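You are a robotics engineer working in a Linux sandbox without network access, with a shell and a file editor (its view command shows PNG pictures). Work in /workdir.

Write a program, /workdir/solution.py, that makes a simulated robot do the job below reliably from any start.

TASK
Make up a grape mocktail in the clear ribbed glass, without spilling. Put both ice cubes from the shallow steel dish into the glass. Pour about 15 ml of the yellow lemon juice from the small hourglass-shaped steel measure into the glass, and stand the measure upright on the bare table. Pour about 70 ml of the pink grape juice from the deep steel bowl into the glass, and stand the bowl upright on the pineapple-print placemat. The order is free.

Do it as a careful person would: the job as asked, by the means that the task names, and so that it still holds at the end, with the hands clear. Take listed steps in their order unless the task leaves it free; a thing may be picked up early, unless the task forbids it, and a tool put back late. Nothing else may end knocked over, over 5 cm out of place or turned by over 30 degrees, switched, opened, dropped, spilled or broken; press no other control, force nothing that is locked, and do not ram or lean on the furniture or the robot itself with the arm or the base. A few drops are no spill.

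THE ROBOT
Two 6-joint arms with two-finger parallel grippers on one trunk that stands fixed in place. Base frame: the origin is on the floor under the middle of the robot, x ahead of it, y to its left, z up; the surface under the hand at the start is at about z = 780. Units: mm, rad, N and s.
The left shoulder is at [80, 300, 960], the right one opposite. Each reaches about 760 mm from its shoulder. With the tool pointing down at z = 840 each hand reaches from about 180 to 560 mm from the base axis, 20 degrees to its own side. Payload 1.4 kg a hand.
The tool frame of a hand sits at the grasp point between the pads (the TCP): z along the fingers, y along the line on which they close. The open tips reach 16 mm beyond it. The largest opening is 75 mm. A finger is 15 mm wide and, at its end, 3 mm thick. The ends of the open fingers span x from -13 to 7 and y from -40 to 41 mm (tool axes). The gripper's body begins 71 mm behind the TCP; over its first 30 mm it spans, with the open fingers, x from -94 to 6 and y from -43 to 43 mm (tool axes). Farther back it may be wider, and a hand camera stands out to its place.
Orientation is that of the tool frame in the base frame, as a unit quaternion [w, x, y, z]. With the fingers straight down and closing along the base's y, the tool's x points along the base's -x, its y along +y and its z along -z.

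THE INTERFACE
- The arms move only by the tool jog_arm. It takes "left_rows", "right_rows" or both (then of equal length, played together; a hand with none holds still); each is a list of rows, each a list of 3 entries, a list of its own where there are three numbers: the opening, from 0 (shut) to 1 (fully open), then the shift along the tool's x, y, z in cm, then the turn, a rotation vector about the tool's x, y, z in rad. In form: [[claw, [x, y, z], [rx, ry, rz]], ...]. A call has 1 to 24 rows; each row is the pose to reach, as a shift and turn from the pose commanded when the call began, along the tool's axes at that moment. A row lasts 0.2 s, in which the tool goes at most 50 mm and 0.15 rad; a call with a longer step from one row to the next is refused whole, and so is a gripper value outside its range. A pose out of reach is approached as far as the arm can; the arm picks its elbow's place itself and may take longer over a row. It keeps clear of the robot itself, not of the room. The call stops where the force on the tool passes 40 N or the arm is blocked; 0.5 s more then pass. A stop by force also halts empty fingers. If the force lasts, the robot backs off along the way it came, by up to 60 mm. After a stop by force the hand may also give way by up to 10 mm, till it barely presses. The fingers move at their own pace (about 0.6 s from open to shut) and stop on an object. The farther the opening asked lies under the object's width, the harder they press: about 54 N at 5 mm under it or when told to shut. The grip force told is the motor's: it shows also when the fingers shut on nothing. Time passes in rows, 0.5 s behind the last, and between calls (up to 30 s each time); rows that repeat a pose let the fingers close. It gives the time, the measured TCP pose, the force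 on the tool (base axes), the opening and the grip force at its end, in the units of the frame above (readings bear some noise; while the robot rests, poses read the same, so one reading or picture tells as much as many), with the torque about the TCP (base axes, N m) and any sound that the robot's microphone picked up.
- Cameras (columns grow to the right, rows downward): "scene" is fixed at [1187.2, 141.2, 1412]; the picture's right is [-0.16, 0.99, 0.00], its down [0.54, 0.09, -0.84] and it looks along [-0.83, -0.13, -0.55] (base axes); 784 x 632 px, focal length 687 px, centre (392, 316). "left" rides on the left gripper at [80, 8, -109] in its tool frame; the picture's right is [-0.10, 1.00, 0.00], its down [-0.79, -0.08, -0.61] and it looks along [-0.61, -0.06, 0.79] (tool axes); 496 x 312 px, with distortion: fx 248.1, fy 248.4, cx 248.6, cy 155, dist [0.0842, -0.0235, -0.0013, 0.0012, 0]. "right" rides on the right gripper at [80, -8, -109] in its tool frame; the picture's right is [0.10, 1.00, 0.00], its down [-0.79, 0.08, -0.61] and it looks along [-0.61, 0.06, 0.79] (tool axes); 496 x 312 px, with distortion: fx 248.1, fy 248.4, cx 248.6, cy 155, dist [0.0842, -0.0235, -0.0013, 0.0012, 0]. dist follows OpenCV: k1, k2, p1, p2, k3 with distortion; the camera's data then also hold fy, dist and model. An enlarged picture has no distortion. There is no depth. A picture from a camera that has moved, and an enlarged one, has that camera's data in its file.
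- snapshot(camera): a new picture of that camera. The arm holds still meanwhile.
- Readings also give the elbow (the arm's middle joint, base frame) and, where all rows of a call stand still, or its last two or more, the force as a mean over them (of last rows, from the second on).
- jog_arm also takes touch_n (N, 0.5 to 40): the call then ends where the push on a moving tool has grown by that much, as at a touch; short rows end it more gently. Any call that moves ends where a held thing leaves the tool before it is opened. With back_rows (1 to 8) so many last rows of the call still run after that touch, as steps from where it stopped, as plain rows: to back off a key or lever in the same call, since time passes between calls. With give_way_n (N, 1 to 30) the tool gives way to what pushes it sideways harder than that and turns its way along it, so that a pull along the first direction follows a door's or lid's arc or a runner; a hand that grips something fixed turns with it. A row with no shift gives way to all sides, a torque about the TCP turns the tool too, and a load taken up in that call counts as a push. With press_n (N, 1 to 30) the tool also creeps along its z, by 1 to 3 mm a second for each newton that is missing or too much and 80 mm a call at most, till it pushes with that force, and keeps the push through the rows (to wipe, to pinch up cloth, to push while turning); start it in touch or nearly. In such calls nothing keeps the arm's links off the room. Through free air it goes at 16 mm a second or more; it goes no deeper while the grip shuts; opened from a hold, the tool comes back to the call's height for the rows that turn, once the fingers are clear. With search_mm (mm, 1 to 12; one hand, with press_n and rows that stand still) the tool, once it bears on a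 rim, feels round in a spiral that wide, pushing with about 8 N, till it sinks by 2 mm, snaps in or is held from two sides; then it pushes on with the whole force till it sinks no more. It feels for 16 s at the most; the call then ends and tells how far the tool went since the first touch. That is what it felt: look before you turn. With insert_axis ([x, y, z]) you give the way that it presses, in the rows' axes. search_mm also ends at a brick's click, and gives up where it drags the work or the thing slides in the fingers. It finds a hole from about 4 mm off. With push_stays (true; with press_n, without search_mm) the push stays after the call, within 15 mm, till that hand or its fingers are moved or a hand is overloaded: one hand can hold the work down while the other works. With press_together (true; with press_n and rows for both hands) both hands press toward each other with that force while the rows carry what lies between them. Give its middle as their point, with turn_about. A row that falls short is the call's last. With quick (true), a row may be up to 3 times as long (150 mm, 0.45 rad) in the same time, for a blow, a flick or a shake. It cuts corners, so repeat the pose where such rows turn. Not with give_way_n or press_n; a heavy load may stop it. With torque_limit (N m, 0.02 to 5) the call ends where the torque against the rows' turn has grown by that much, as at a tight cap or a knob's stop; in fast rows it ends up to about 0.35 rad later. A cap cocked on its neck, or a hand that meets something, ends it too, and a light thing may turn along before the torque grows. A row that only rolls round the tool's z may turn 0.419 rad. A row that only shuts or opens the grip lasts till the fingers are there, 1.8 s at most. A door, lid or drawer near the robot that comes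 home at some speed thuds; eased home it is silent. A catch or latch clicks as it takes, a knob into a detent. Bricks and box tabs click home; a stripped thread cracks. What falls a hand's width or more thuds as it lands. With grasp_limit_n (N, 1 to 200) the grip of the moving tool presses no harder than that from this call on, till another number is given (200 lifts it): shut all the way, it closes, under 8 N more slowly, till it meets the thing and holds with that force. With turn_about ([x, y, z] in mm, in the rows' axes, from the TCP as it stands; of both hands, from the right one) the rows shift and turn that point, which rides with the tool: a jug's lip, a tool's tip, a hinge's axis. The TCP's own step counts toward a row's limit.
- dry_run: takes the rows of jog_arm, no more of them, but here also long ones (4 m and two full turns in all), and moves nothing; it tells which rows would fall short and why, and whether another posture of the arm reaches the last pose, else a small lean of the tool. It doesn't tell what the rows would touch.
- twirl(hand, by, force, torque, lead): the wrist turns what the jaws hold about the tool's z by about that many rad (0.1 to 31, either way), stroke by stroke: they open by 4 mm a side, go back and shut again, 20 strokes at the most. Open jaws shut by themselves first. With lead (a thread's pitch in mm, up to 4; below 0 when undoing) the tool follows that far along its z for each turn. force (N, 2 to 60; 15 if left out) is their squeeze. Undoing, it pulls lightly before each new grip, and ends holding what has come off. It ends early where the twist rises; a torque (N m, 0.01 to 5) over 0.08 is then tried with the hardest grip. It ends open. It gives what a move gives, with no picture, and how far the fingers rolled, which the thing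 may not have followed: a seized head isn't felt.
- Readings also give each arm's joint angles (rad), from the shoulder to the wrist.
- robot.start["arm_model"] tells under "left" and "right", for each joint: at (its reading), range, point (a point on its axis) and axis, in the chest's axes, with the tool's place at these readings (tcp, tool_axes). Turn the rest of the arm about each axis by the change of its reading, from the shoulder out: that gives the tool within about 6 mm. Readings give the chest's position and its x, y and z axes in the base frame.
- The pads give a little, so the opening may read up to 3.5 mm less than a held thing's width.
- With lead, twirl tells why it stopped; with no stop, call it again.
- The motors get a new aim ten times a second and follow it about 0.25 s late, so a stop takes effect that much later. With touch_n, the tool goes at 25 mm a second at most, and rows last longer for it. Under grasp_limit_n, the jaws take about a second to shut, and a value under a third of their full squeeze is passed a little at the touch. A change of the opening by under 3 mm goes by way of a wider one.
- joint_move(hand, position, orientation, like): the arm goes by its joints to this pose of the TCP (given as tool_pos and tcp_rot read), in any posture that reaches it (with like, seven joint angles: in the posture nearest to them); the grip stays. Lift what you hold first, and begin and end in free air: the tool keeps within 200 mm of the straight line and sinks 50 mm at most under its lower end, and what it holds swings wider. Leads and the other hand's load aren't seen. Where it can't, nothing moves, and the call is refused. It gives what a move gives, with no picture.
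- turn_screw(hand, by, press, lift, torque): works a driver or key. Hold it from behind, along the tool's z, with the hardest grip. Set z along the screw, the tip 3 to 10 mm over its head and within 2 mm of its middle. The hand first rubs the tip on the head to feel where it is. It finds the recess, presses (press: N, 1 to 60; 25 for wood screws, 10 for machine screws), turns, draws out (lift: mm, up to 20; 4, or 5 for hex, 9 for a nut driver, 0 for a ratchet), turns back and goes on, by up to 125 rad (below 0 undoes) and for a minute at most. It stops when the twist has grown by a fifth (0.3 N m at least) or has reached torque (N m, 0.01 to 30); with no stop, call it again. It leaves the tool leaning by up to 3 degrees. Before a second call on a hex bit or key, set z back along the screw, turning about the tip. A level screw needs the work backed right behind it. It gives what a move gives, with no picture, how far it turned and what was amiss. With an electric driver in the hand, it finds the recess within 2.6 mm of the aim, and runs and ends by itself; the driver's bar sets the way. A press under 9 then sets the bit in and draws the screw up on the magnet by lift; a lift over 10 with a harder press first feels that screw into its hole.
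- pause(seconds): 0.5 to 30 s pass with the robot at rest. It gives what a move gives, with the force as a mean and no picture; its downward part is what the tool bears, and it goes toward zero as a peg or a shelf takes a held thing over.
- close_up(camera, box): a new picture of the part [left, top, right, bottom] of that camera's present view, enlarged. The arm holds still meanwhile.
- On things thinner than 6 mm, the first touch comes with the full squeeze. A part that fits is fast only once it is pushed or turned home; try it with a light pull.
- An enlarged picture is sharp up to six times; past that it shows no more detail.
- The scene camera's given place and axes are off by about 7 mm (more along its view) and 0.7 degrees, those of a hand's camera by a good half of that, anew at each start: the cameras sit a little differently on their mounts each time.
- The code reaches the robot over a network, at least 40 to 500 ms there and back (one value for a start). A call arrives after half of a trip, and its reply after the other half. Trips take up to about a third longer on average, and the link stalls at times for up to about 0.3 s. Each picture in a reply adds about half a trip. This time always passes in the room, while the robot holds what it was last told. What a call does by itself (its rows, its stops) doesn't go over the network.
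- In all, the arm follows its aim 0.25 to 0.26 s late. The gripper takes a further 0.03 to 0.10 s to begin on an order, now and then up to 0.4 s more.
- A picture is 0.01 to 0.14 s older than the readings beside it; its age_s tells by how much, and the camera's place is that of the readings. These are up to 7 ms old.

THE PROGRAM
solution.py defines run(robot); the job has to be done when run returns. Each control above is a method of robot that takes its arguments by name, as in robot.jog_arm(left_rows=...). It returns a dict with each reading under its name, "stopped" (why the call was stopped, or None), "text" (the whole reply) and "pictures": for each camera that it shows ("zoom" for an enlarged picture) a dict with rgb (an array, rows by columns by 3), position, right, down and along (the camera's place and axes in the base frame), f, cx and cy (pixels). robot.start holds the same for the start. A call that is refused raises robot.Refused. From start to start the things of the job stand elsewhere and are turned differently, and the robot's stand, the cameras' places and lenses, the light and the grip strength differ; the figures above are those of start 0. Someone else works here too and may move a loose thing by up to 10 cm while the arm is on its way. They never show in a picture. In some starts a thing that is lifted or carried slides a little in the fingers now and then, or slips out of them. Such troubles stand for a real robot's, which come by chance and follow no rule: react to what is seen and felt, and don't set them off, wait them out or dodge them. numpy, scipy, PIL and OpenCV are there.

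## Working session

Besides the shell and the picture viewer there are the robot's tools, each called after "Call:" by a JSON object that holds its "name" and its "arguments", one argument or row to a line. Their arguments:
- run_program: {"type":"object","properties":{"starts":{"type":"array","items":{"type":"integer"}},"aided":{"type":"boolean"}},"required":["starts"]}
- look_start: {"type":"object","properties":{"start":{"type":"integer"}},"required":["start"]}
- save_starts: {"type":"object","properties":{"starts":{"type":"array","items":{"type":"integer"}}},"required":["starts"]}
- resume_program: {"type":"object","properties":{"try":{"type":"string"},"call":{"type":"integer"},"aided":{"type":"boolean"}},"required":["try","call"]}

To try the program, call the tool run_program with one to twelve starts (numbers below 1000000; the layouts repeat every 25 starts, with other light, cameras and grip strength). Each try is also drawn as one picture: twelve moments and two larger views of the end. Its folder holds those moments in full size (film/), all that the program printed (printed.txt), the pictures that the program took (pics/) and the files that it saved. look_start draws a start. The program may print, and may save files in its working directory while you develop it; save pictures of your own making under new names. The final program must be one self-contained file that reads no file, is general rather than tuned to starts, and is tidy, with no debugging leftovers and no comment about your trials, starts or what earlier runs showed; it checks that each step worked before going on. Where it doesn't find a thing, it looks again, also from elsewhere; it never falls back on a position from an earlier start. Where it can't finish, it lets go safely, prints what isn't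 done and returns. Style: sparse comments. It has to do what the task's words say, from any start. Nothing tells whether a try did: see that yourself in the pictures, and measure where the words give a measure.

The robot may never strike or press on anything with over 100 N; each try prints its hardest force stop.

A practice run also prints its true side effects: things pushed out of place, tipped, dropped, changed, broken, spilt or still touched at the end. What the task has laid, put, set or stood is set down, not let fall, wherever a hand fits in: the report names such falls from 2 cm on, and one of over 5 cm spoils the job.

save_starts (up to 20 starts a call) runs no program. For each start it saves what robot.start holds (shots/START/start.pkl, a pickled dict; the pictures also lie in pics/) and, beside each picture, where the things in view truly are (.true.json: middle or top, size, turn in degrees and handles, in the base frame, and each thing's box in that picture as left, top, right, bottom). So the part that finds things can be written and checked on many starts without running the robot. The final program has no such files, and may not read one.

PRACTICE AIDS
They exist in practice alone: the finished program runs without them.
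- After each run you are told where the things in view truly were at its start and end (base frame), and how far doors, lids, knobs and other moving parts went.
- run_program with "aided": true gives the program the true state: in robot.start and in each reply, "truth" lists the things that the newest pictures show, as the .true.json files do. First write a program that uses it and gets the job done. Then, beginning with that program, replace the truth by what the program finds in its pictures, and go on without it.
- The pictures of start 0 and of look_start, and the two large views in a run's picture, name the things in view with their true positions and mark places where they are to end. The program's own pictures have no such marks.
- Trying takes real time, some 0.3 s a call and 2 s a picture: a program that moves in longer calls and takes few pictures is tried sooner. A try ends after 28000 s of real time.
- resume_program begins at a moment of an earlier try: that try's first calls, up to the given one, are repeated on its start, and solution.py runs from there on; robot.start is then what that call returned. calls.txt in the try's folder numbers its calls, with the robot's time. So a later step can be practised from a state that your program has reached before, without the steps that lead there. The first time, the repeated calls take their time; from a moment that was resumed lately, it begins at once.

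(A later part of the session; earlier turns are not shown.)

```bash
cd /workdir && cat src/20_view.py src/30_find.py
```

```text
# Pictures

class View:
    """A picture, placed in the table's frame by the rig."""

    def __init__(self, picture, rig, camera, q=None, play=0.0):
        self.rig, self.camera, self.q = rig, camera, q
        self.rgb = np.asarray(picture['rgb'], np.float32)
        self.size = np.array(self.rgb.shape[1::-1])
        self.focal = np.array([picture['f'], picture.get('fy', picture['f'])])
        self.centre = np.array([picture['cx'], picture['cy']]) - .5
        self.dist = np.asarray(picture.get('dist', np.zeros(5)), float)
        self.read = shift(picture['position'])
        u, _, v = np.linalg.svd(np.column_stack([picture[k] for k in ('right', 'down', 'along')]))
        self.read[:3, :3] = u @ v
        self.hidden = np.zeros(self.size[::-1], np.uint8)
        self.edge_maps = {}
        if q is not None:
            self.read = inverse(chain(camera, q)[0]) @ self.read
            self.q = q - play

    def pose(self):
        if self.q is None:
            return self.read @ small_move(self.rig['scene'])
        return self.rig.tool(self.camera, self.q) @ self.read @ small_move(self.rig[self.camera + 'mount'])

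    def project(self, points, pose=None):
        p = place(inverse(self.pose() if pose is None else pose), points)
        x, y = np.moveaxis(p[..., :2] / np.maximum(p[..., 2:], 1e-3), -1, 0).clip(-9, 9)
        k1, k2, p1, p2 = self.dist[:4]
        r = np.minimum(x * x + y * y, 2)
        grow = 1 + k1 * r + k2 * r * r
        return self.centre + self.focal * np.stack([x * grow + 2 * p1 * x * y + p2 * (r + 2 * x * x),
                                                    y * grow + 2 * p2 * x * y + p1 * (r + 2 * y * y)], -1)

    def rays(self, pixels):
        flat = ((np.asarray(pixels, float) - self.centre) / self.focal).reshape(-1, 1, 2)
        xy = cv2.undistortPoints(flat, np.eye(3), self.dist).reshape(np.shape(pixels))
        return np.concatenate([xy, np.ones_like(xy[..., :1])], -1)

    def on_level(self, rays, z):
        T = self.pose()
        d = rays @ T[:3, :3].T
        return origin(T) + d * ((z - T[2, 3]) / np.minimum(d[..., 2:], -1e-3))

    def cover(self, bodies):
        """Masks what convex bodies, each given as points, hide."""
        self.hidden = np.zeros(self.size[::-1], np.uint8)
        pose = self.pose()
        for points in bodies:
            points = points[(points - origin(pose)) @ pose[:3, 2] > 15]
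            if len(points) > 2:
                cv2.fillConvexPoly(self.hidden, cv2.convexHull(np.int32(self.project(points, pose))), 1)
        self.hidden = cv2.dilate(self.hidden, np.ones((5, 5), np.uint8))
        return self

    def shows(self, pixels, border=2):
        at = np.int32(np.clip(pixels, 0, self.size - 1))
        inside = ((pixels > border) & (pixels < self.size - 1 - border)).all(-1)
        return inside & (self.hidden[at[..., 1], at[..., 0]] == 0)

    def share_shown(self, points):
        return self.shows(self.project(points)).mean()

    def frame(self, points, most=4.5):
        """A box for an enlarged picture of the points."""
        pixels = self.project(points).clip(0, self.size)
        low, high = pixels.min(0), pixels.max(0)
        extent = self.size * np.clip(((high - low) / self.size).max(), 1 / most, 1)
        corner = np.clip((low + high - extent) / 2, 0, self.size - extent)
        return [int(v) for v in (*corner, *(corner + extent))]

    def colours(self, pixels):
        return sample(self.rgb, pixels)

    def edges(self, width):
        """Edge strength against the local contrast, as a vector at twice the edge's angle, smeared to a width."""
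        level = max(round(2 * np.log2(width)), -1)
        if not self.edge_maps:
            gy, gx = np.gradient(np.sqrt(blur(self.rgb, .8) + 10), axis=(0, 1))
            xx, yy, xy = (gx * gx).sum(-1), (gy * gy).sum(-1), (gx * gy).sum(-1)
            usual = .5 * (xx + yy) + blur(xx + yy, 3) + 4 * np.median(xx + yy) + 1e-3
            self.edge_maps[-1] = np.float32(np.dstack([xx - yy, 2 * xy]) / usual[..., None])
        if level not in self.edge_maps:
            self.edge_maps[level] = blur(self.edge_maps[-1], 2 ** (level / 2)) * (1 + 2 ** level) ** .4
        return self.edge_maps[level]

    def flatten(self, grid):
        pixels = self.project(grid)
        return self.colours(pixels), self.shows(pixels)


def sample(image, pixels):
    rows = np.float32(pixels).reshape(-1, *np.shape(pixels)[-2:])
    values = [cv2.remap(image, part, None, cv2.INTER_LINEAR, borderMode=cv2.BORDER_REPLICATE)
              for part in np.array_split(rows, len(rows) // 30000 + 1)]
    return np.concatenate(values).reshape(np.shape(pixels)[:-1] + image.shape[2:])


def level_grid(middle, half, step):
    nx, ny = (np.ones(2) * half / step).astype(int)
    x, y = np.meshgrid(np.arange(-nx, nx + 1) * step, np.arange(-ny, ny + 1) * step)
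    return np.dstack([x, y, 0 * x]) + middle


def blur(image, sigma):
    return cv2.GaussianBlur(np.float32(image), (0, 0), sigma)


def find_mat(view):
    """Pose of the bright rectangle with teal leaves; its x points away from the robot."""
    step, middle = 5.0, np.array([600.0, 0.0, MAT_TOP])
    image, seen = view.flatten(level_grid(middle, 1000, step))
    r, g, b = np.moveaxis(image, -1, 0)
    teal = seen & (g > 1.25 * r + 12) & (g > .9 * b) & (b > r + 10)
    if teal.sum() < 40:
        return None
    white = np.percentile(g[seen & (blur(teal, 4) > .05)], 75)
    bright = np.float32(np.where(teal, 1, np.clip((g / white - .55) * 5, -1, 1)) * seen)
    inner = tuple(int(v) + 1 for v in 2 * MAT_HALF / step)
    centre, best = (len(g) - 1) / 2, (0, None)
    for yaw in np.arange(-90, 90, 1.5):
        M = cv2.getRotationMatrix2D((centre, centre), yaw, 1)
        light, leaves = (cv2.warpAffine(np.float32(a), M, g.shape) for a in (bright, teal))

        def total(a, grow):
            return cv2.boxFilter(a, -1, (inner[0] + grow, inner[1] + grow), normalize=False)

        score = 7 * total(light, 0) - 3 * total(light, 10) - 3 * total(light, -10) + 10 * total(leaves, 0)
        row, col = np.unravel_index(score.argmax(), score.shape)
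        if score[row, col] > best[0]:
            best = score[row, col], shift(middle) @ turn(UP, yaw * DEG) @ shift(
                [(col - centre) * step, (row - centre) * step, 0])
    T = best[1]
    return T if T is None or T[:2, 0] @ T[:2, 3] > 0 else T @ turn(UP, np.pi)


def sight_mat_edges(view, reach):
    """Misses of the placemat's edges as seen, as a function of the rig."""
    rig, rays, normals = view.rig, [], []
    for normal in (X, Y, -X, -Y):
        along = np.cross(UP, normal)
        line = normal * (abs(normal[:2]) @ MAT_HALF) + between(-along, along, 30) * (abs(along[:2]) @ MAT_HALF - 12)
        pixels = view.project(place(rig.mat(), line[:, None] + between(-normal, normal, 61) * reach))
        green = view.colours(pixels)[..., 1]
        inside, outside = green[:, :8].mean(1), green[:, -8:].mean(1)
        level = (green - outside[:, None]) / np.maximum(inside - outside, 1)[:, None]
        for i in np.flatnonzero(view.shows(pixels).all(1) & (inside > outside + 60)):
            k = max(np.argmax(level[i] < .62), 1)
            rays.append(view.rays(pixels[i, k - 1:k + 1].mean(0)))
            normals.append(normal[:2])
    rays, normals = np.reshape(rays, (-1, 3)), np.reshape(normals, (-1, 2))

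    def misses():
        on_mat = place(inverse(rig.mat()), view.on_level(rays, MAT_TOP))[:, :2]
        return ((on_mat * normals).sum(1) - abs(normals) @ MAT_HALF) / (reach / 6)
    return misses


def print_pattern(image):
    smooth = blur(image, 1)
    tone = np.log(smooth + 25)
    pattern = np.dstack([tone[..., 0] - tone[..., 2], tone[..., 1] - tone[..., 0], smooth[..., 1] / 300])
    return pattern - blur(pattern, 7)


def peak(score):
    """Sub-pixel place (x, y) of a well-rounded maximum inside the array, else None."""
    i, j = np.unravel_index(score.argmax(), score.shape)
    s = score[i - 1:i + 2, j - 1:j + 2]
    if s.shape != (3, 3):
        return None
    mixed = (s[2, 2] + s[0, 0] - s[2, 0] - s[0, 2]) / 4
    curve = -np.array([[s[1, 2] + s[1, 0] - 2 * s[1, 1], mixed], [mixed, s[2, 1] + s[0, 1] - 2 * s[1, 1]]])
    weak, strong = np.linalg.eigvalsh(curve)
    if weak <= .12 * strong:
        return None
    return np.array([j, i]) + np.linalg.solve(curve, [(s[1, 2] - s[1, 0]) / 2, (s[2, 1] - s[0, 1]) / 2])


def match_print(view, scene, pose, scale, half, reach, least):
    """Pairs of pixels, in a hand's view and in the scene view, that show the same spot of the placemat."""
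    pixels = np.dstack(np.meshgrid(*[(np.arange(n // scale) + .5) * scale - .5 for n in view.size]))
    rays = view.rays(pixels) @ pose[:3, :3].T
    spots = origin(pose) + rays * (MAT_TOP - pose[2, 3]) / np.minimum(rays[..., 2:], -1e-3)
    in_scene = scene.project(spots)
    usable = (view.shows(pixels) & scene.shows(in_scene) & (rays[..., 2] < -.35)
              & (abs(place(inverse(view.rig.mat()), spots)[..., :2]) < MAT_HALF + 45).all(-1))
    usable = cv2.erode(np.uint8(usable), np.ones((2 * half + 1,) * 2, np.uint8), borderValue=0)
    expected = print_pattern(scene.colours(in_scene))
    actual = cv2.copyMakeBorder(print_pattern(view.colours(pixels)), *[reach] * 4, cv2.BORDER_REPLICATE)
    here, there, gap = [], [], 12 // scale
    for i, j in np.argwhere(usable[::gap, ::gap]) * gap:
        patch = expected[i - half:i + half + 1, j - half:j + half + 1]
        if patch.std() < .02:
            continue
        score = cv2.matchTemplate(actual[i - half:i + half + 2 * reach + 1, j - half:j + half + 2 * reach + 1],
                                  patch, cv2.TM_CCOEFF_NORMED)
        at = peak(score) if score.max() > least else None
        if at is not None:
            here.append(pixels[i, j] + (at - reach) * scale)
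            there.append(in_scene[i, j])
    return np.reshape(here, (-1, 2)), np.reshape(there, (-1, 2))


def sight_print(view, scene):
    """Misses between a hand's view and the scene view of the placemat's print; None if they don't match."""
    start = pose = view.pose()
    spread = np.array([12, 12, 12, 4 * DEG, 4 * DEG, 4 * DEG])
    x = np.zeros(6)
    for scale, half, reach, least in ((2, 11, 24, .55), (2, 9, 5, .65), (1, 12, 4, .75)):
        here, there = match_print(view, scene, pose, scale, half, reach, least)
        if len(here) < 10:
            return None
        rays = scene.rays(there)
        spots = scene.on_level(rays, MAT_TOP)

        def off(x):
            return np.r_[(view.project(spots, start @ small_move(x * spread)) - here).ravel(), x * scale / 2]

        for width in (reach * scale / 3, reach * scale / 10):
            x = least_squares(off, x, loss='cauchy', f_scale=width, max_nfev=25).x
        pose = start @ small_move(x * spread)
    good = norm(view.project(spots, pose) - here) < .8
    if good.sum() < 20 or good.mean() < .6:
        return None
    here, rays, weight = here[good], rays[good], min(np.sqrt(120 / good.sum()), 2)
    return lambda: (view.project(scene.on_level(rays, MAT_TOP)) - here).ravel() * weight


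# Finding things by their edges

def doubled(normals):
    """Unit normals as vectors at twice their angle, for which an edge's sign doesn't matter."""
    return np.stack([normals[..., 0] ** 2 - normals[..., 1] ** 2, 2 * normals[..., 0] * normals[..., 1]], -1)


def outline_spots(views, outlines, middle, half, step, count, allowed):
    """The places on a level where the edges best fit one of the outlines (points, normals), and which one."""
    grid = level_grid(middle, half, step)
    field, cover = 0, 0
    for view in views:
        pixels = view.project(grid)
        edges = sample(view.edges(.5 * step * view.focal[0] / norm(middle - origin(view.pose()))), pixels)
        normals = heading(bearing(edges) / 2)[..., :2]
        normals = np.dstack([(np.gradient(pixels, axis=axis) * normals).sum(-1) for axis in (1, 0)])
        shown = view.shows(pixels)
        field, cover = field + doubled(unit(normals + 1e-9)) * (norm(edges) * shown)[..., None], cover + shown
    field = np.float32(field / np.sqrt(np.maximum(cover, 1))[..., None])
    scores = []
    for points, normals in outlines:
        reach = int(abs(points).max() / step) + 1
        kernel = np.zeros((2 * reach + 1, 2 * reach + 1, 2), np.float32)
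        np.add.at(kernel, tuple(np.int32(np.round(points[:, 1::-1] / step) + reach).T), doubled(normals))
        scores.append(sum(cv2.filter2D(field[..., c], -1, kernel[..., c], borderType=cv2.BORDER_CONSTANT)
                          for c in (0, 1)))
    score = np.max(scores, 0) * allowed(grid)
    tops = np.argwhere((score == maximum_filter(score, reach + 1)) & (score > 0))
    tops = sorted(map(tuple, tops), key=lambda top: -score[top])[:count]
    return [(grid[top], np.argmax([s[top] for s in scores])) for top in tops]


def rim_edges(view, vessel, poses, width=.1):
    """For each pose and each point of the rim: the edge strength there, and whether the view shows it."""
    camera = view.pose()
    points = place(poses, vessel.ring())
    pixels = view.project(points, camera)
    scale = view.focal[0] / norm(points - origin(camera))
    along = unit(np.roll(pixels, -1, -2) - np.roll(pixels, 1, -2) + 1e-9)
    facing = (unit(origin(camera) - origin(poses)) * poses[..., :3, 2]).sum(-1)[..., None]
    outward = along[..., ::-1] * [-1, 1] * np.sign(facing)[..., None]
    edges, bead = view.edges(width * np.median(scale)), outward * (scale * vessel.bead)[..., None]
    strength = ((.7 * sample(edges, pixels + bead) + .3 * sample(edges, pixels - bead)) * doubled(outward)).sum(-1)
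    near_side = ((origin(camera) - points) * (points - origin(poses)[..., None, :])).sum(-1) > 0
    return strength, view.shows(pixels) & (near_side | (facing > .1))


def box_edges(view, poses, width=.1):
    """Like rim_edges, for an ice cube; its creases count less than its outline."""
    first, a, b, along = combinations(np.arange(3), [-1, 1], [-1, 1], np.linspace(-.7, .7, 6))
    axes = np.eye(3)
    faces = a[:, None] * axes[(first + 1) % 3], b[:, None] * axes[(first + 2) % 3]
    points = (sum(faces) + along[:, None] * axes[first]) * (np.array([CUBE, CUBE, CUBE_HEIGHT]) / 2 - .6)
    points -= CUBE_HEIGHT / 2 * UP
    camera = view.pose()
    eye = place(inverse(poses), origin(camera))[..., None, :]
    facing = sum(((eye - points) * face).sum(-1) > 0 for face in faces)
    pixels = view.project(place(poses, points), camera)
    onward = unit(view.project(place(poses, points + axes[first]), camera) - pixels + 1e-9)
    edges = view.edges(width * view.focal[0] / np.median(norm(eye)))
    length = norm(np.cross(unit(eye), axes[first]))
    return -(sample(edges, pixels) * doubled(onward)).sum(-1), np.take([0, 1, .3], facing) * length * view.shows(pixels)


def evidence(seen):
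    return sum((strength * weight).mean(-1) for strength, weight in seen)


def support(strength, weight):
    return (strength * weight).sum(-1) / np.maximum(weight.sum(-1), 14)


def climb(score, count, widths, crowd=600):
    """Best parameters (each of spread 1) by a random search that narrows along with the edges' width."""
    rng = np.random.default_rng(0)
    x = rng.normal(size=(4 * crowd, count)) * rng.uniform(.1, 1.3, (4 * crowd, 1))
    for width in widths:
        best = x[np.argsort(.003 * (x * x).sum(1) - score(x, width))[:crowd // 20]]
        a, b, c = best[rng.integers(0, len(best), (3, crowd))]
        x = np.vstack([best, a + (b - c) * rng.uniform(0, .8, (crowd, 1)) + rng.normal(size=a.shape) * width / 25])
    return best[0]


def fit_standing(views, vessel, spot):
    """The rim's middle near a spot, and how well each view bears it out."""
    def poses(x):
        return shift(spot + x @ [4 * X, 4 * Y])

    pose = poses(climb(lambda x, width: evidence(rim_edges(view, vessel, poses(x), width) for view in views),
                       2, np.geomspace(.8, .2, 4), 200))
    return origin(pose), [support(*rim_edges(view, vessel, pose, .5)) for view in views]


def fit_held(views, vessel, tool, grip, spread):
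    """The tool in the frame of the vessel that it holds, and how well each view bears that out."""
    def poses(x):
        return tool @ small_move(x * spread) @ inverse(grip)

    pose = poses(climb(lambda x, width: evidence(rim_edges(view, vessel, poses(x), width) for view in views),
                       6, np.geomspace(2.5, .1, 20), 800))
    return inverse(pose) @ tool, [support(*rim_edges(view, vessel, pose, .3)) for view in views]


def rim_spots(views, vessel, middle, half, allowed, count=6):
    ring = vessel.ring(240)
    spots = outline_spots(views, [(ring, heading(bearing(ring)))], np.r_[middle[:2], vessel.top], half, 1.5, count,
                          allowed)
    return [spot for spot, _ in spots]


def find_cubes(views, middle, half, allowed, count=8):
    """Likely cubes whose tops are level with the middle, the likeliest first, as (support, pose)."""
    yaws = np.arange(9) * 10 * DEG
    side, along = combinations(around(4), np.linspace(-9, 9, 19))
    squares = [((CUBE / 2 - .6) * heading(side + yaw) + along[:, None] * heading(side + yaw + np.pi / 2),
                heading(side + yaw)) for yaw in yaws]
    found = []
    for spot, k in outline_spots(views, squares, middle, half, 1.0, count, allowed):
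        def poses(x):
            return shift(spot + x[..., :2] @ [3 * X, 3 * Y]) @ turn(UP, yaws[k] + x[..., 2] * 8 * DEG)

        pose = poses(climb(lambda x, width: evidence(box_edges(view, poses(x), width) for view in views),
                           3, np.geomspace(1.2, .4, 5), 120))
        found.append((np.mean([support(*box_edges(view, pose, .6)) for view in views]), pose))
    found.sort(key=lambda cube: -cube[0])
    return [cube for i, cube in enumerate(found)
            if all(norm(origin(cube[1]) - origin(better[1])) > CUBE - 3 for better in found[:i])]
```

```bash
cd /workdir && cat src/40_plan.py src/50_arm.py src/60_body.py
```

```text
# Clearance

FINGER_Z = np.array([13, 5, -5, -17, -29, -41, -50, -58])
FINGER_BACK = np.array([-3, -9, -18, -29, -41, -55, -72, -94])
FINGER_THICK = np.array([3, 4.5, 6.5, 10, 14.5, 19.5, 24, 28])
FINGER_FRONT = 7.0
PLATFORM = np.array([[-80, -447, 700], [162, 447, 853]])


def hand_parts(opening):
    """Points on the two fingers and on the gripper's body, in the tool's frame."""
    fingers = [[(x, side * (opening / 2 + y), z) for z, back, thick in zip(FINGER_Z, FINGER_BACK, FINGER_THICK)
                for x, y in ((FINGER_FRONT, 0), (FINGER_FRONT, thick), (back, 0), (back, thick), (back / 2, thick))]
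               for side in (-1, 1)]
    body = [(x, y, z) for z, half in ((-71, max(43, opening / 2 + 28)), (-95, 43))
            for x in np.linspace(-94, 8, 5) for y in np.linspace(-half, half, 5) if z > -80 or abs(y) == half]
    return [np.array(part, float) for part in (*fingers, body)]


def arm_balls(rig, side, q):
    """Balls that cover an arm: the first 9 its inner part, the last 7 its hand (the last 2 the gripper)."""
    T, P, axes = chain(side, q + rig.error(side, q))
    base, shoulder, elbow, wrist, knuckle = (P[..., i, :] for i in range(5))
    balls = [(base - 80 * UP, 45), (shoulder - 10 * UP, 52)]
    balls += [(shoulder + t * (elbow - shoulder), 40) for t in (.2, .4, .6, .8)] + [(elbow, 62)]
    balls += [(elbow + t * (wrist - elbow), 42) for t in (.25, .45, .65, .85)] + [(wrist, 46)]
    balls += [(knuckle - d * axes[..., 4, :], 39) for d in (0, 35, 65)]
    balls += [(place(T, p), r) for p, r in (([-44, 0, -122], 36), ([-82, 0, -102], 20), ([20, 0, -129], 12),
                                            ([50, 0, -129], 12), ([86, 0, -127], 21), ([-44, 0, -72], 62),
                                            ([-8, 0, -14], 32))]
    return place(rig.stand(side), np.stack([p for p, _ in balls], -2)), np.array([r for _, r in balls], float)


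def ball_gap(a, ra, b, rb):
    return (norm(a[..., :, None, :] - b[..., None, :, :]) - ra[:, None] - rb).min((-1, -2))


class Room:
    """What an arm has to stay clear of: its opening and load are given, the other arm stands still."""

    def __init__(self, rig, side, vessels, other_q=None, opening=75.0, load=(), floor=TABLE):
        self.rig, self.side, self.floor = rig, side, floor
        self.vessels = [v for v in vessels if v.at is not None]
        self.points = np.vstack([*hand_parts(opening), np.reshape(load, (-1, 3))])
        self.load = np.reshape(load, (-1, 3))[::3]
        other = 'left' if side == 'right' else 'right'
        self.other = None if other_q is None else arm_balls(rig, other, other_q)

    def distance(self, p):
        beyond = np.maximum(PLATFORM[0] - p, p - PLATFORM[1])
        on_mat = place(inverse(self.rig.mat()), p)
        gaps = [p[..., 2] - self.floor, norm(beyond.clip(0)), norm(p[..., :2] - [-55, 0]) - 45,
                # Beside and behind the placemat stand other people's things.
                np.maximum(MAT_HALF[0] + 45 - on_mat[..., 0], on_mat[..., 2] - 480),
                np.maximum(np.maximum(MAT_HALF[1] + 110 - abs(on_mat[..., 1]), -MAT_HALF[0] - on_mat[..., 0]),
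                           on_mat[..., 2] - 60)]
        return np.min(gaps + [v.distance(p) for v in self.vessels], 0)

    def gap(self, q):
        flat = np.reshape(q, (-1, 6))
        gaps = np.full(len(flat), -999.0)
        valid = np.flatnonzero(leeway(flat) > 0)
        for part in np.array_split(valid, len(valid) // 1000 + 1) if len(valid) else ():
            T = self.rig.tool(self.side, flat[part])
            balls, radii = arm_balls(self.rig, self.side, flat[part])
            found = [self.distance(place(T, self.points)).min(-1),
                     (self.distance(balls[:, 6:-2]) - radii[6:-2]).min(-1),
                     ball_gap(balls[:, :9], radii[:9], balls[:, -7:], radii[-7:])]
            if len(self.load):
                load = place(T, self.load), np.full(len(self.load), 8.0)
                found.append(ball_gap(balls[:, :12], radii[:12], *load))
                balls, radii = np.concatenate([balls, load[0]], 1), np.r_[radii, load[1]]
            if self.other:
                found.append(ball_gap(balls[:, 6:], radii[6:], *self.other) - 15)
            gaps[part] = np.min(found, 0)
        return gaps.reshape(np.shape(q)[:-1])


# Planning

def densify(knots, step):
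    parts = [between(a, b, int(np.max(abs(b - a) / step)) + 2)[1:] for a, b in zip(knots, knots[1:])]
    return np.vstack([knots[0]] + parts)


def route(room, a, b, joints=lambda s: s, step=.03, scatter=.45, wanted=30.0):
    """Joints along a clear way from state a to b; it may be as tight as its ends only near them."""
    rng = np.random.default_rng(0)
    ends = room.gap(joints(np.array([a, b])))
    spare = min(.05, leeway(joints(np.array([a, b]))).min() - .01)
    ways = [[a, b]]
    for size in np.linspace(.15, 1.6, 240):
        along = np.sort(rng.uniform(0, 1, rng.integers(1, 3)))
        aside = rng.normal(size=len(a)) + .5 * rng.normal(size=(len(along), len(a)))
        ways.append([a, *(a + along[:, None] * (b - a) + aside * scatter * size), b])
    best = (-np.inf, None)
    for knots in ways:
        q = joints(densify(knots, step))
        if leeway(q).min() < spare or abs(np.diff(q, axis=0)).max() > .3:
            continue
        gone = np.r_[0, np.cumsum(abs(np.diff(q, axis=0)).max(1))] * 60
        need = np.minimum(np.minimum(ends[0] + gone, ends[1] + gone[-1] - gone) - 3, wanted)
        gap = room.gap(q)
        if (gap >= need).all():
            return q
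        if (gap >= np.minimum(need, 10)).all() and (gap - need).min() > best[0]:
            best = (gap - need).min(), q
    return best[1]


def upright_route(room, grip, start, end):
    """Like route, for a vessel that stays upright between two of its poses."""
    knuckle, base = place(grip, [-CRANK, 0, -HAND]), root(room.side)

    def state(V):
        k = place(V, knuckle) - base
        spin = bearing(V[:3, 0])
        return np.r_[bearing(k), norm(k[:2]), k[2], spin - bearing(k), turn_of(turn(UP, -spin) @ V)]

    def joints(s):
        V = (shift(base + heading(s[:, 0]) * s[:, 1:2] + s[:, 2:3] * UP) @ turn(UP, s[:, 0] + s[:, 3])
             @ turn(s[:, 4:]) @ shift(-knuckle))
        return room.rig.joints(room.side, V @ grip)

    a, b = state(start), state(end)
    short = wrap(b[3] - a[3])
    for spin in (short, short - np.copysign(2 * np.pi, short)):
        b[3] = a[3] + spin
        q = route(room, a, b, joints, np.array([.025, 10, 10, .04, .03, .03, .03]),
                  np.array([.2, 60, 70, .3, 0, 0, 0]), 22.0)
        if q is not None:
            return q
    return None


def merit(room, q, enough=15.0, least=4.0):
    """How comfortable each row of postures is, from 0 to about 1; negative where it won't do."""
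    spare = leeway(q).min(-1)
    score = np.full(spare.shape, -1.0)
    valid = spare > .06
    if valid.any():
        gap = room.gap(q[valid]).min(-1)
        score[valid] = np.where(gap > least, np.minimum(np.minimum(gap / enough, np.sqrt(spare[valid] / .4)), 1)
                                + .1 * np.minimum(spare[valid], .8) + np.minimum(gap, 40) / 400, -1)
    return score


def viewpoints(room, lens, targets, lowest=38 * DEG, count=4000):
    """Clear postures whose camera has a target in the free part of its picture, and the camera's poses."""
    rng = np.random.default_rng(0)

    def some(low, high):
        return rng.uniform(low, high, count)

    target = targets[rng.integers(0, len(targets), count)]
    cameras = (shift(target) @ turn(UP, some(0, 2 * np.pi)) @ turn(Y, np.pi / 2 + some(lowest, 87 * DEG))
               @ shift(np.outer(some(240, 440), -UP)) @ turn(UP, some(0, 2 * np.pi))
               @ turn(X, some(-23 * DEG, -17 * DEG)) @ turn(Y, some(-25 * DEG, 25 * DEG)))
    q = room.rig.joints(room.side, cameras @ inverse(lens.read))
    good = leeway(q) > .12
    good[good] = room.gap(q[good]) > 35
    q, cameras, target = q[good], cameras[good], target[good]
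    sight = np.swapaxes(between(target, origin(cameras), 12), 0, 1), np.linspace(45, 0, 12)
    balls, radii = arm_balls(room.rig, room.side, q)
    good = np.minimum(ball_gap(*sight, balls[:, :12], radii[:12]), ball_gap(*sight, *room.other) + 45) > 0
    return q[good], cameras[good]


def slanted(slant):
    """Fingers down; a positive slant lowers the camera's side."""
    return turn(Y, np.pi - np.asarray(slant))


def rim_grip(bowl, slant, handed, depth=18):
    """The tool in the bowl's frame when it pinches the wall, and the way out of that grip."""
    # The outer finger bridges from the rim's bead to the wall.
    bridge = depth + min(FINGER_FRONT / np.sin(slant), FINGER_Z[0] / np.cos(slant))
    wall = shift([bowl.radius - 3, 0, -bowl.bead]) @ turn(Y, 19 * DEG + np.arctan(7.4 / bridge))
    return wall @ shift(-depth * UP) @ turn(UP, handed * np.pi / 2) @ slanted(slant), wall[:3, 2]


def waist_grip(measure, slant):
    return shift(-(measure.depths[1] - 1) * UP) @ slanted(slant) @ shift([1, 0, -3]), UP


def pour_poses(vessel, glass, direction, spin, tilt, clear=8.0):
    """The vessel tilted toward a direction, its lip over the glass and its wall just clear of the rim."""
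    inset = np.interp(tilt, *vessel.insets)
    depth = np.linspace(0, vessel.height, 180)
    wall = place(turn(Y, tilt), np.outer(vessel.girth(depth) - vessel.radius, X) - np.outer(depth, UP))
    outside = np.maximum(-wall[..., 0] - inset[..., None], 0)
    height = (np.sqrt(np.maximum(clear ** 2 - outside ** 2, 0)) - wall[..., 2] - 30 * (outside - clear).clip(0)).max(-1)
    lip = (inset - glass.radius)[..., None] * X + height[..., None] * UP
    return (shift(glass.at) @ turn(UP, direction) @ shift(lip) @ turn(Y, tilt) @ shift(-vessel.radius * X)
            @ turn(UP, spin))


def cube_grips(count=3000):
    """Tool poses in the frame of a cube (in the middle of its top), and how awkward each one is."""
    rng = np.random.default_rng(0)
    x = rng.uniform(-1, 1, (count, 4)) * rng.uniform(0, 1, (count, 1)) ** .5
    slant = rng.uniform(0, 60 * DEG, count)
    grips = (turn(UP, rng.integers(0, 4, count) * np.pi / 2 + x[:, 0] * 18 * DEG) @ shift(-8 * UP)
             @ turn(X, x[:, 1] * 15 * DEG) @ shift(np.outer(x[:, 2], 5 * X) + np.outer(x[:, 3], 2 * Y))
             @ slanted(slant) @ shift([-2, 0, -8]))
    return grips, .12 * (x * x).sum(1) + .3 * (slant - 15 * DEG) ** 2


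# Moving

FRICTION = np.array([.0045, .012, .008, .007, .007, .0055])
PLAY = np.array([.14, .03, .01, 0, .05, .035]) * DEG
STIFFNESS = np.array([80, 80, 80, 10, 10, 10])
FREE, CARRY, CREEP = (190, .6, 1), (110, .4, 3), (55, .25, 2)


class Halted(Trouble):
    """The robot stopped a move."""


class Arm:
    """Plays joint paths as rows, leading each joint by its friction and by its droop under a load."""

    def __init__(self, robot, rig, side):
        self.robot, self.rig, self.side = robot, rig, side
        self.take(robot.start)
        self.aim, self.goal = self.q.copy(), self.q.copy()
        self.claw = self.opening
        self.drift, self.play, self.trim = np.zeros((3, 6))
        self.load = (0.0, np.zeros(3))

    def take(self, reply):
        j, s = reply[self.side + '_joint angles'], SIDES[self.side]
        self.q = np.array([-s * j[0], j[1], j[3], j[4], -s * (j[5] - np.pi / 2), -s * j[6]])
        self.opening = reply[self.side + '_opening']

    def tool(self):
        return self.rig.tool(self.side, self.q - self.play)

    def droop(self, q):
        T, points, axes = chain(self.side, q)
        return weight_torque(points, axes, place(T, self.load[1]), self.load[0]) / STIFFNESS

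    def send(self, aims, **options):
        aims = np.vstack([self.aim, np.clip(aims, LOW - [0, 0, .1, 0, .02, 0], HIGH)])
        T = chain(self.side, aims)[0]
        steps = inverse(T[:-1]) @ T[1:]
        longest = 3 if options.get('quick') else 1
        splits = (np.maximum(norm(origin(steps)) / 47, norm(turn_of(steps)) / .14) / longest).astype(int) + 2
        aims = np.vstack([between(a, b, n)[1:] for a, b, n in zip(aims, aims[1:], splits)])
        for first in range(0, len(aims), 24):
            part = aims[first:first + 24]
            moves = inverse(chain(self.side, self.aim)[0]) @ chain(self.side, part)[0]
            rows = [[float(np.clip(self.claw / 75, 0, 1)), (origin(m) / 10).tolist(), turn_of(m).tolist()]
                    for m in moves]
            reply = self.robot.jog_arm(**{self.side + '_rows': rows}, **options)
            self.take(reply)
            self.aim, self.play = part[-1], PLAY * self.drift
            if reply['stopped']:
                self.aim, self.goal = self.q.copy(), self.q.copy()
                raise Halted(f'the {self.side} arm was stopped: {reply["stopped"]}')

    def lead(self, goals):
        aims = []
        for goal, droop in zip(goals, self.droop(goals)):
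            self.drift = np.clip(self.drift + (goal - self.goal) / .002, -1, 1)
            self.trim = self.trim * np.exp(-abs(goal - self.goal).max() / .5)
            self.goal = goal
            aims.append(goal + FRICTION * self.drift - droop + self.trim)
        return np.array(aims)

    def follow(self, path, pace=FREE, **options):
        path = np.vstack([self.goal, path])
        if leeway(path[1:]).min() < -.02:
            raise Trouble(f'a pose is out of reach of the {self.side} arm')
        T = chain(self.side, path)[0]
        steps = inverse(T[:-1]) @ T[1:]
        spans = np.max([norm(origin(steps)) / pace[0], norm(turn_of(steps)) / pace[1],
                        abs(np.diff(path, axis=0)).max(1) / max(1.5 * pace[1], .3)], 0)
        clock = np.r_[0, np.cumsum(spans + 1e-6)] / .2
        ramp = pace[2]
        calls = int(clock[-1] / (23 - ramp)) + 1
        count = max(int(clock[-1] / calls) + 1 + ramp, 2)
        rate = np.minimum(np.minimum(np.arange(count), np.arange(count)[::-1]), ramp) + 1.0
        for call in range(calls):
            times = (call + np.cumsum(rate) / rate.sum()) * clock[-1] / calls
            self.send(self.lead(np.column_stack([np.interp(times, clock, joint) for joint in path.T])), **options)

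    def line(self, T, pace=CREEP, **options):
        start = self.rig.tool(self.side, self.goal)
        moves = between(np.zeros(6), np.r_[origin(inverse(start) @ T), turn_of(inverse(start) @ T)], 16)
        self.follow(self.rig.joints(self.side, start @ small_move(moves[1:])), pace, **options)

    def settle(self, within=1.5):
        for _ in range(4):
            miss = inverse(self.tool()) @ self.rig.tool(self.side, self.goal)
            if norm(origin(miss)) < within and norm(turn_of(miss)) < within / 120:
                break
            error = self.goal - (self.q - self.play)
            wrong = abs(error) > [.001, .0015, .0015, .003, .003, .003]
            onward = wrong & (error * self.drift > .7 * abs(error))
            self.trim = np.clip(self.trim + np.where(onward, .9, .4) * error * wrong, -.06, .06)
            self.drift = np.where(wrong, np.sign(error), self.drift)
            self.send(self.lead(np.array([self.goal])))

    def grip(self, opening, **options):
        self.claw = opening
        self.send([self.aim] * 2, **options)


# The robot as a whole

HIGH_ENOUGH = TABLE + 120
BALL = unit(np.array([p for p in zip(*combinations(*[[-1.0, 0.0, 1.0]] * 3)) if any(p)]))


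class Body:
    """Both arms and the three cameras."""

    def __init__(self, robot, vessels):
        self.robot, self.vessels, self.rig = robot, vessels, Rig()
        self.arms = {side: Arm(robot, self.rig, side) for side in SIDES}
        self.lenses = {camera: View(robot.start['pictures'][camera], self.rig, camera, *self.posture(camera))
                       for camera in ('scene', *SIDES)}

    def posture(self, camera):
        return (self.arms[camera].q, self.arms[camera].play) if camera in SIDES else ()

    def other(self, arm):
        return next(a for a in self.arms.values() if a is not arm)

    def room(self, arm, without=None, **details):
        return Room(self.rig, arm.side, [v for v in self.vessels if v is not without], self.other(arm).q, **details)

    def go(self, arm, q, pace=FREE, **details):
        """To a posture, over the top of everything on the table if that can be done."""
        for floor in (HIGH_ENOUGH - 15, TABLE):
            path = route(self.room(arm, opening=max(arm.claw, arm.opening), floor=floor, **details), arm.goal, q)
            if path is not None:
                return arm.follow(path, pace)
        raise Trouble(f'the {arm.side} arm finds no clear way')

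    def screens(self, camera):
        """The parts of the robot, as far as they can be in a camera's way."""
        for arm in self.arms.values():
            balls, radii = arm_balls(self.rig, arm.side, arm.q)
            yield from (balls[:, None] + radii[:, None, None] * BALL)[:12 if arm.side == camera else -2]
            yield from (place(arm.tool(), part) for part in hand_parts(arm.opening))

    def lens(self, camera, screens=()):
        """What a camera would see now, without a new picture."""
        if camera in SIDES:
            self.lenses[camera].q = np.subtract(*self.posture(camera))
        return self.lenses[camera].cover([*self.screens(camera), *screens])

    def shoot(self, camera, points=None, screens=()):
        if points is None:
            picture = self.robot.snapshot(camera=camera)['pictures'][camera]
        else:
            picture = self.robot.close_up(camera=camera, box=self.lens(camera).frame(points))['pictures']['zoom']
        return View(picture, self.rig, camera, *self.posture(camera)).cover([*self.screens(camera), *screens])

    def park(self, arm):
        """Folds an arm up where it hides the least from the scene camera."""
        yaw, shape = combinations(np.linspace(-.2, 1.2, 8), np.arange(3))
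        q = np.c_[yaw * SIDES[arm.side], np.array([[-.5, 1.9, 1.2, 0, 0], [-.6, 2.3, .9, 0, 0], [0, 1.7, 1, 0, 0]])[shape]]
        spots = [v.at for v in self.vessels if v.at is not None] + [origin(self.rig.mat())]
        sight = between(np.array(spots), origin(self.lenses['scene'].pose()), 40).swapaxes(0, 1)
        balls, radii = arm_balls(self.rig, arm.side, q)
        hiding = (70 - ball_gap(sight[:, None], np.zeros(40), balls, radii)).clip(0, 100).sum(0)
        best = q[np.argmin(hiding + 20 * abs(yaw - .4) + 999 * (self.room(arm).gap(q) < 30))]
        if abs(best - arm.goal).max() > .01:
            self.go(arm, best)

    def calibrate(self):
        """Ties both arms to the scene camera through the placemat's print."""
        rig = self.rig
        for arm in self.arms.values():
            arm.line(shift(90 * UP) @ arm.tool(), FREE)
        rig.mat_guess = find_mat(self.lenses['scene'])
        for arm in self.arms.values():
            self.park(arm)
        scene = self.shoot('scene')
        rig.mat_guess = find_mat(scene)
        corners = np.c_[np.array([[1, 1], [1, -1], [-1, 1], [-1, -1]]) * (MAT_HALF + 25), np.zeros(4)]
        scene = self.shoot('scene', place(rig.mat(), corners))
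        for reach in (20, 8, 5):
            sights = [sight_mat_edges(scene, reach)]
            rig.adjust(sights[0])
        for arm in self.arms.values():
            self.calibrate_arm(arm, scene, sights)
            self.park(arm)

    def calibrate_arm(self, arm, scene, sights, wanted=5):
        rig, lens = self.rig, self.lens(arm.side)
        spots = place(rig.mat(), level_grid(0, MAT_HALF - 15, 32).reshape(-1, 3))
        spots = spots[scene.shows(scene.project(spots))]
        q, cameras = viewpoints(self.room(arm, floor=HIGH_ENOUGH), lens, spots)
        offsets = spots - origin(cameras)[:, None]
        filled = (lens.shows(lens.project(spots, cameras), 12) * -offsets[..., 2] / norm(offsets) ** 3).sum(1)
        q = q[filled >= min(np.percentile(filled, 70), 3e-4)]
        tried, found = [], 0
        for _ in range(wanted + 4):
            novelty = np.min([norm((q - earlier) * [1, 1, .7, 1.3, 1.6, 1]) for earlier in tried or [q.mean(0)]], 0)
            tried.append(q[np.argmax(novelty - .35 * abs(q - arm.goal).max(1))])
            self.go(arm, tried[-1])
            sight = sight_print(self.shoot(arm.side), scene)
            if sight is not None:
                sights.append(sight)
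                rig.adjust(lambda: np.concatenate([misses() for misses in sights]))
                found += 1
            if found == wanted:
                return
        if found < 3:
            raise Trouble(f'the {arm.side} camera does not recognise the placemat')

    def look_from_elsewhere(self, arm, points, earlier=(), screens=(), lowest=38 * DEG):
        """Moves a free hand to where its camera sees the points, from another side than the earlier views."""
        middle, lens = points.mean(0), self.lenses[arm.side]
        arm.claw = 75
        q, cameras = viewpoints(self.room(arm, floor=HIGH_ENOUGH), lens, middle[None], lowest)
        if not len(q):
            return False
        self.lens(arm.side).cover(place(arm.tool(), part) for part in hand_parts(75))
        ways = unit(origin(cameras) - middle)
        worth = 4 * lens.shows(lens.project(points, cameras), 8).mean(1) - .4 * abs(q - arm.goal).max(1)
        for view in earlier:
            worth += 3 * np.minimum(norm(ways - unit(origin(view.pose()) - middle)), .5)
        self.go(arm, q[worth.argmax()])
        return True
```

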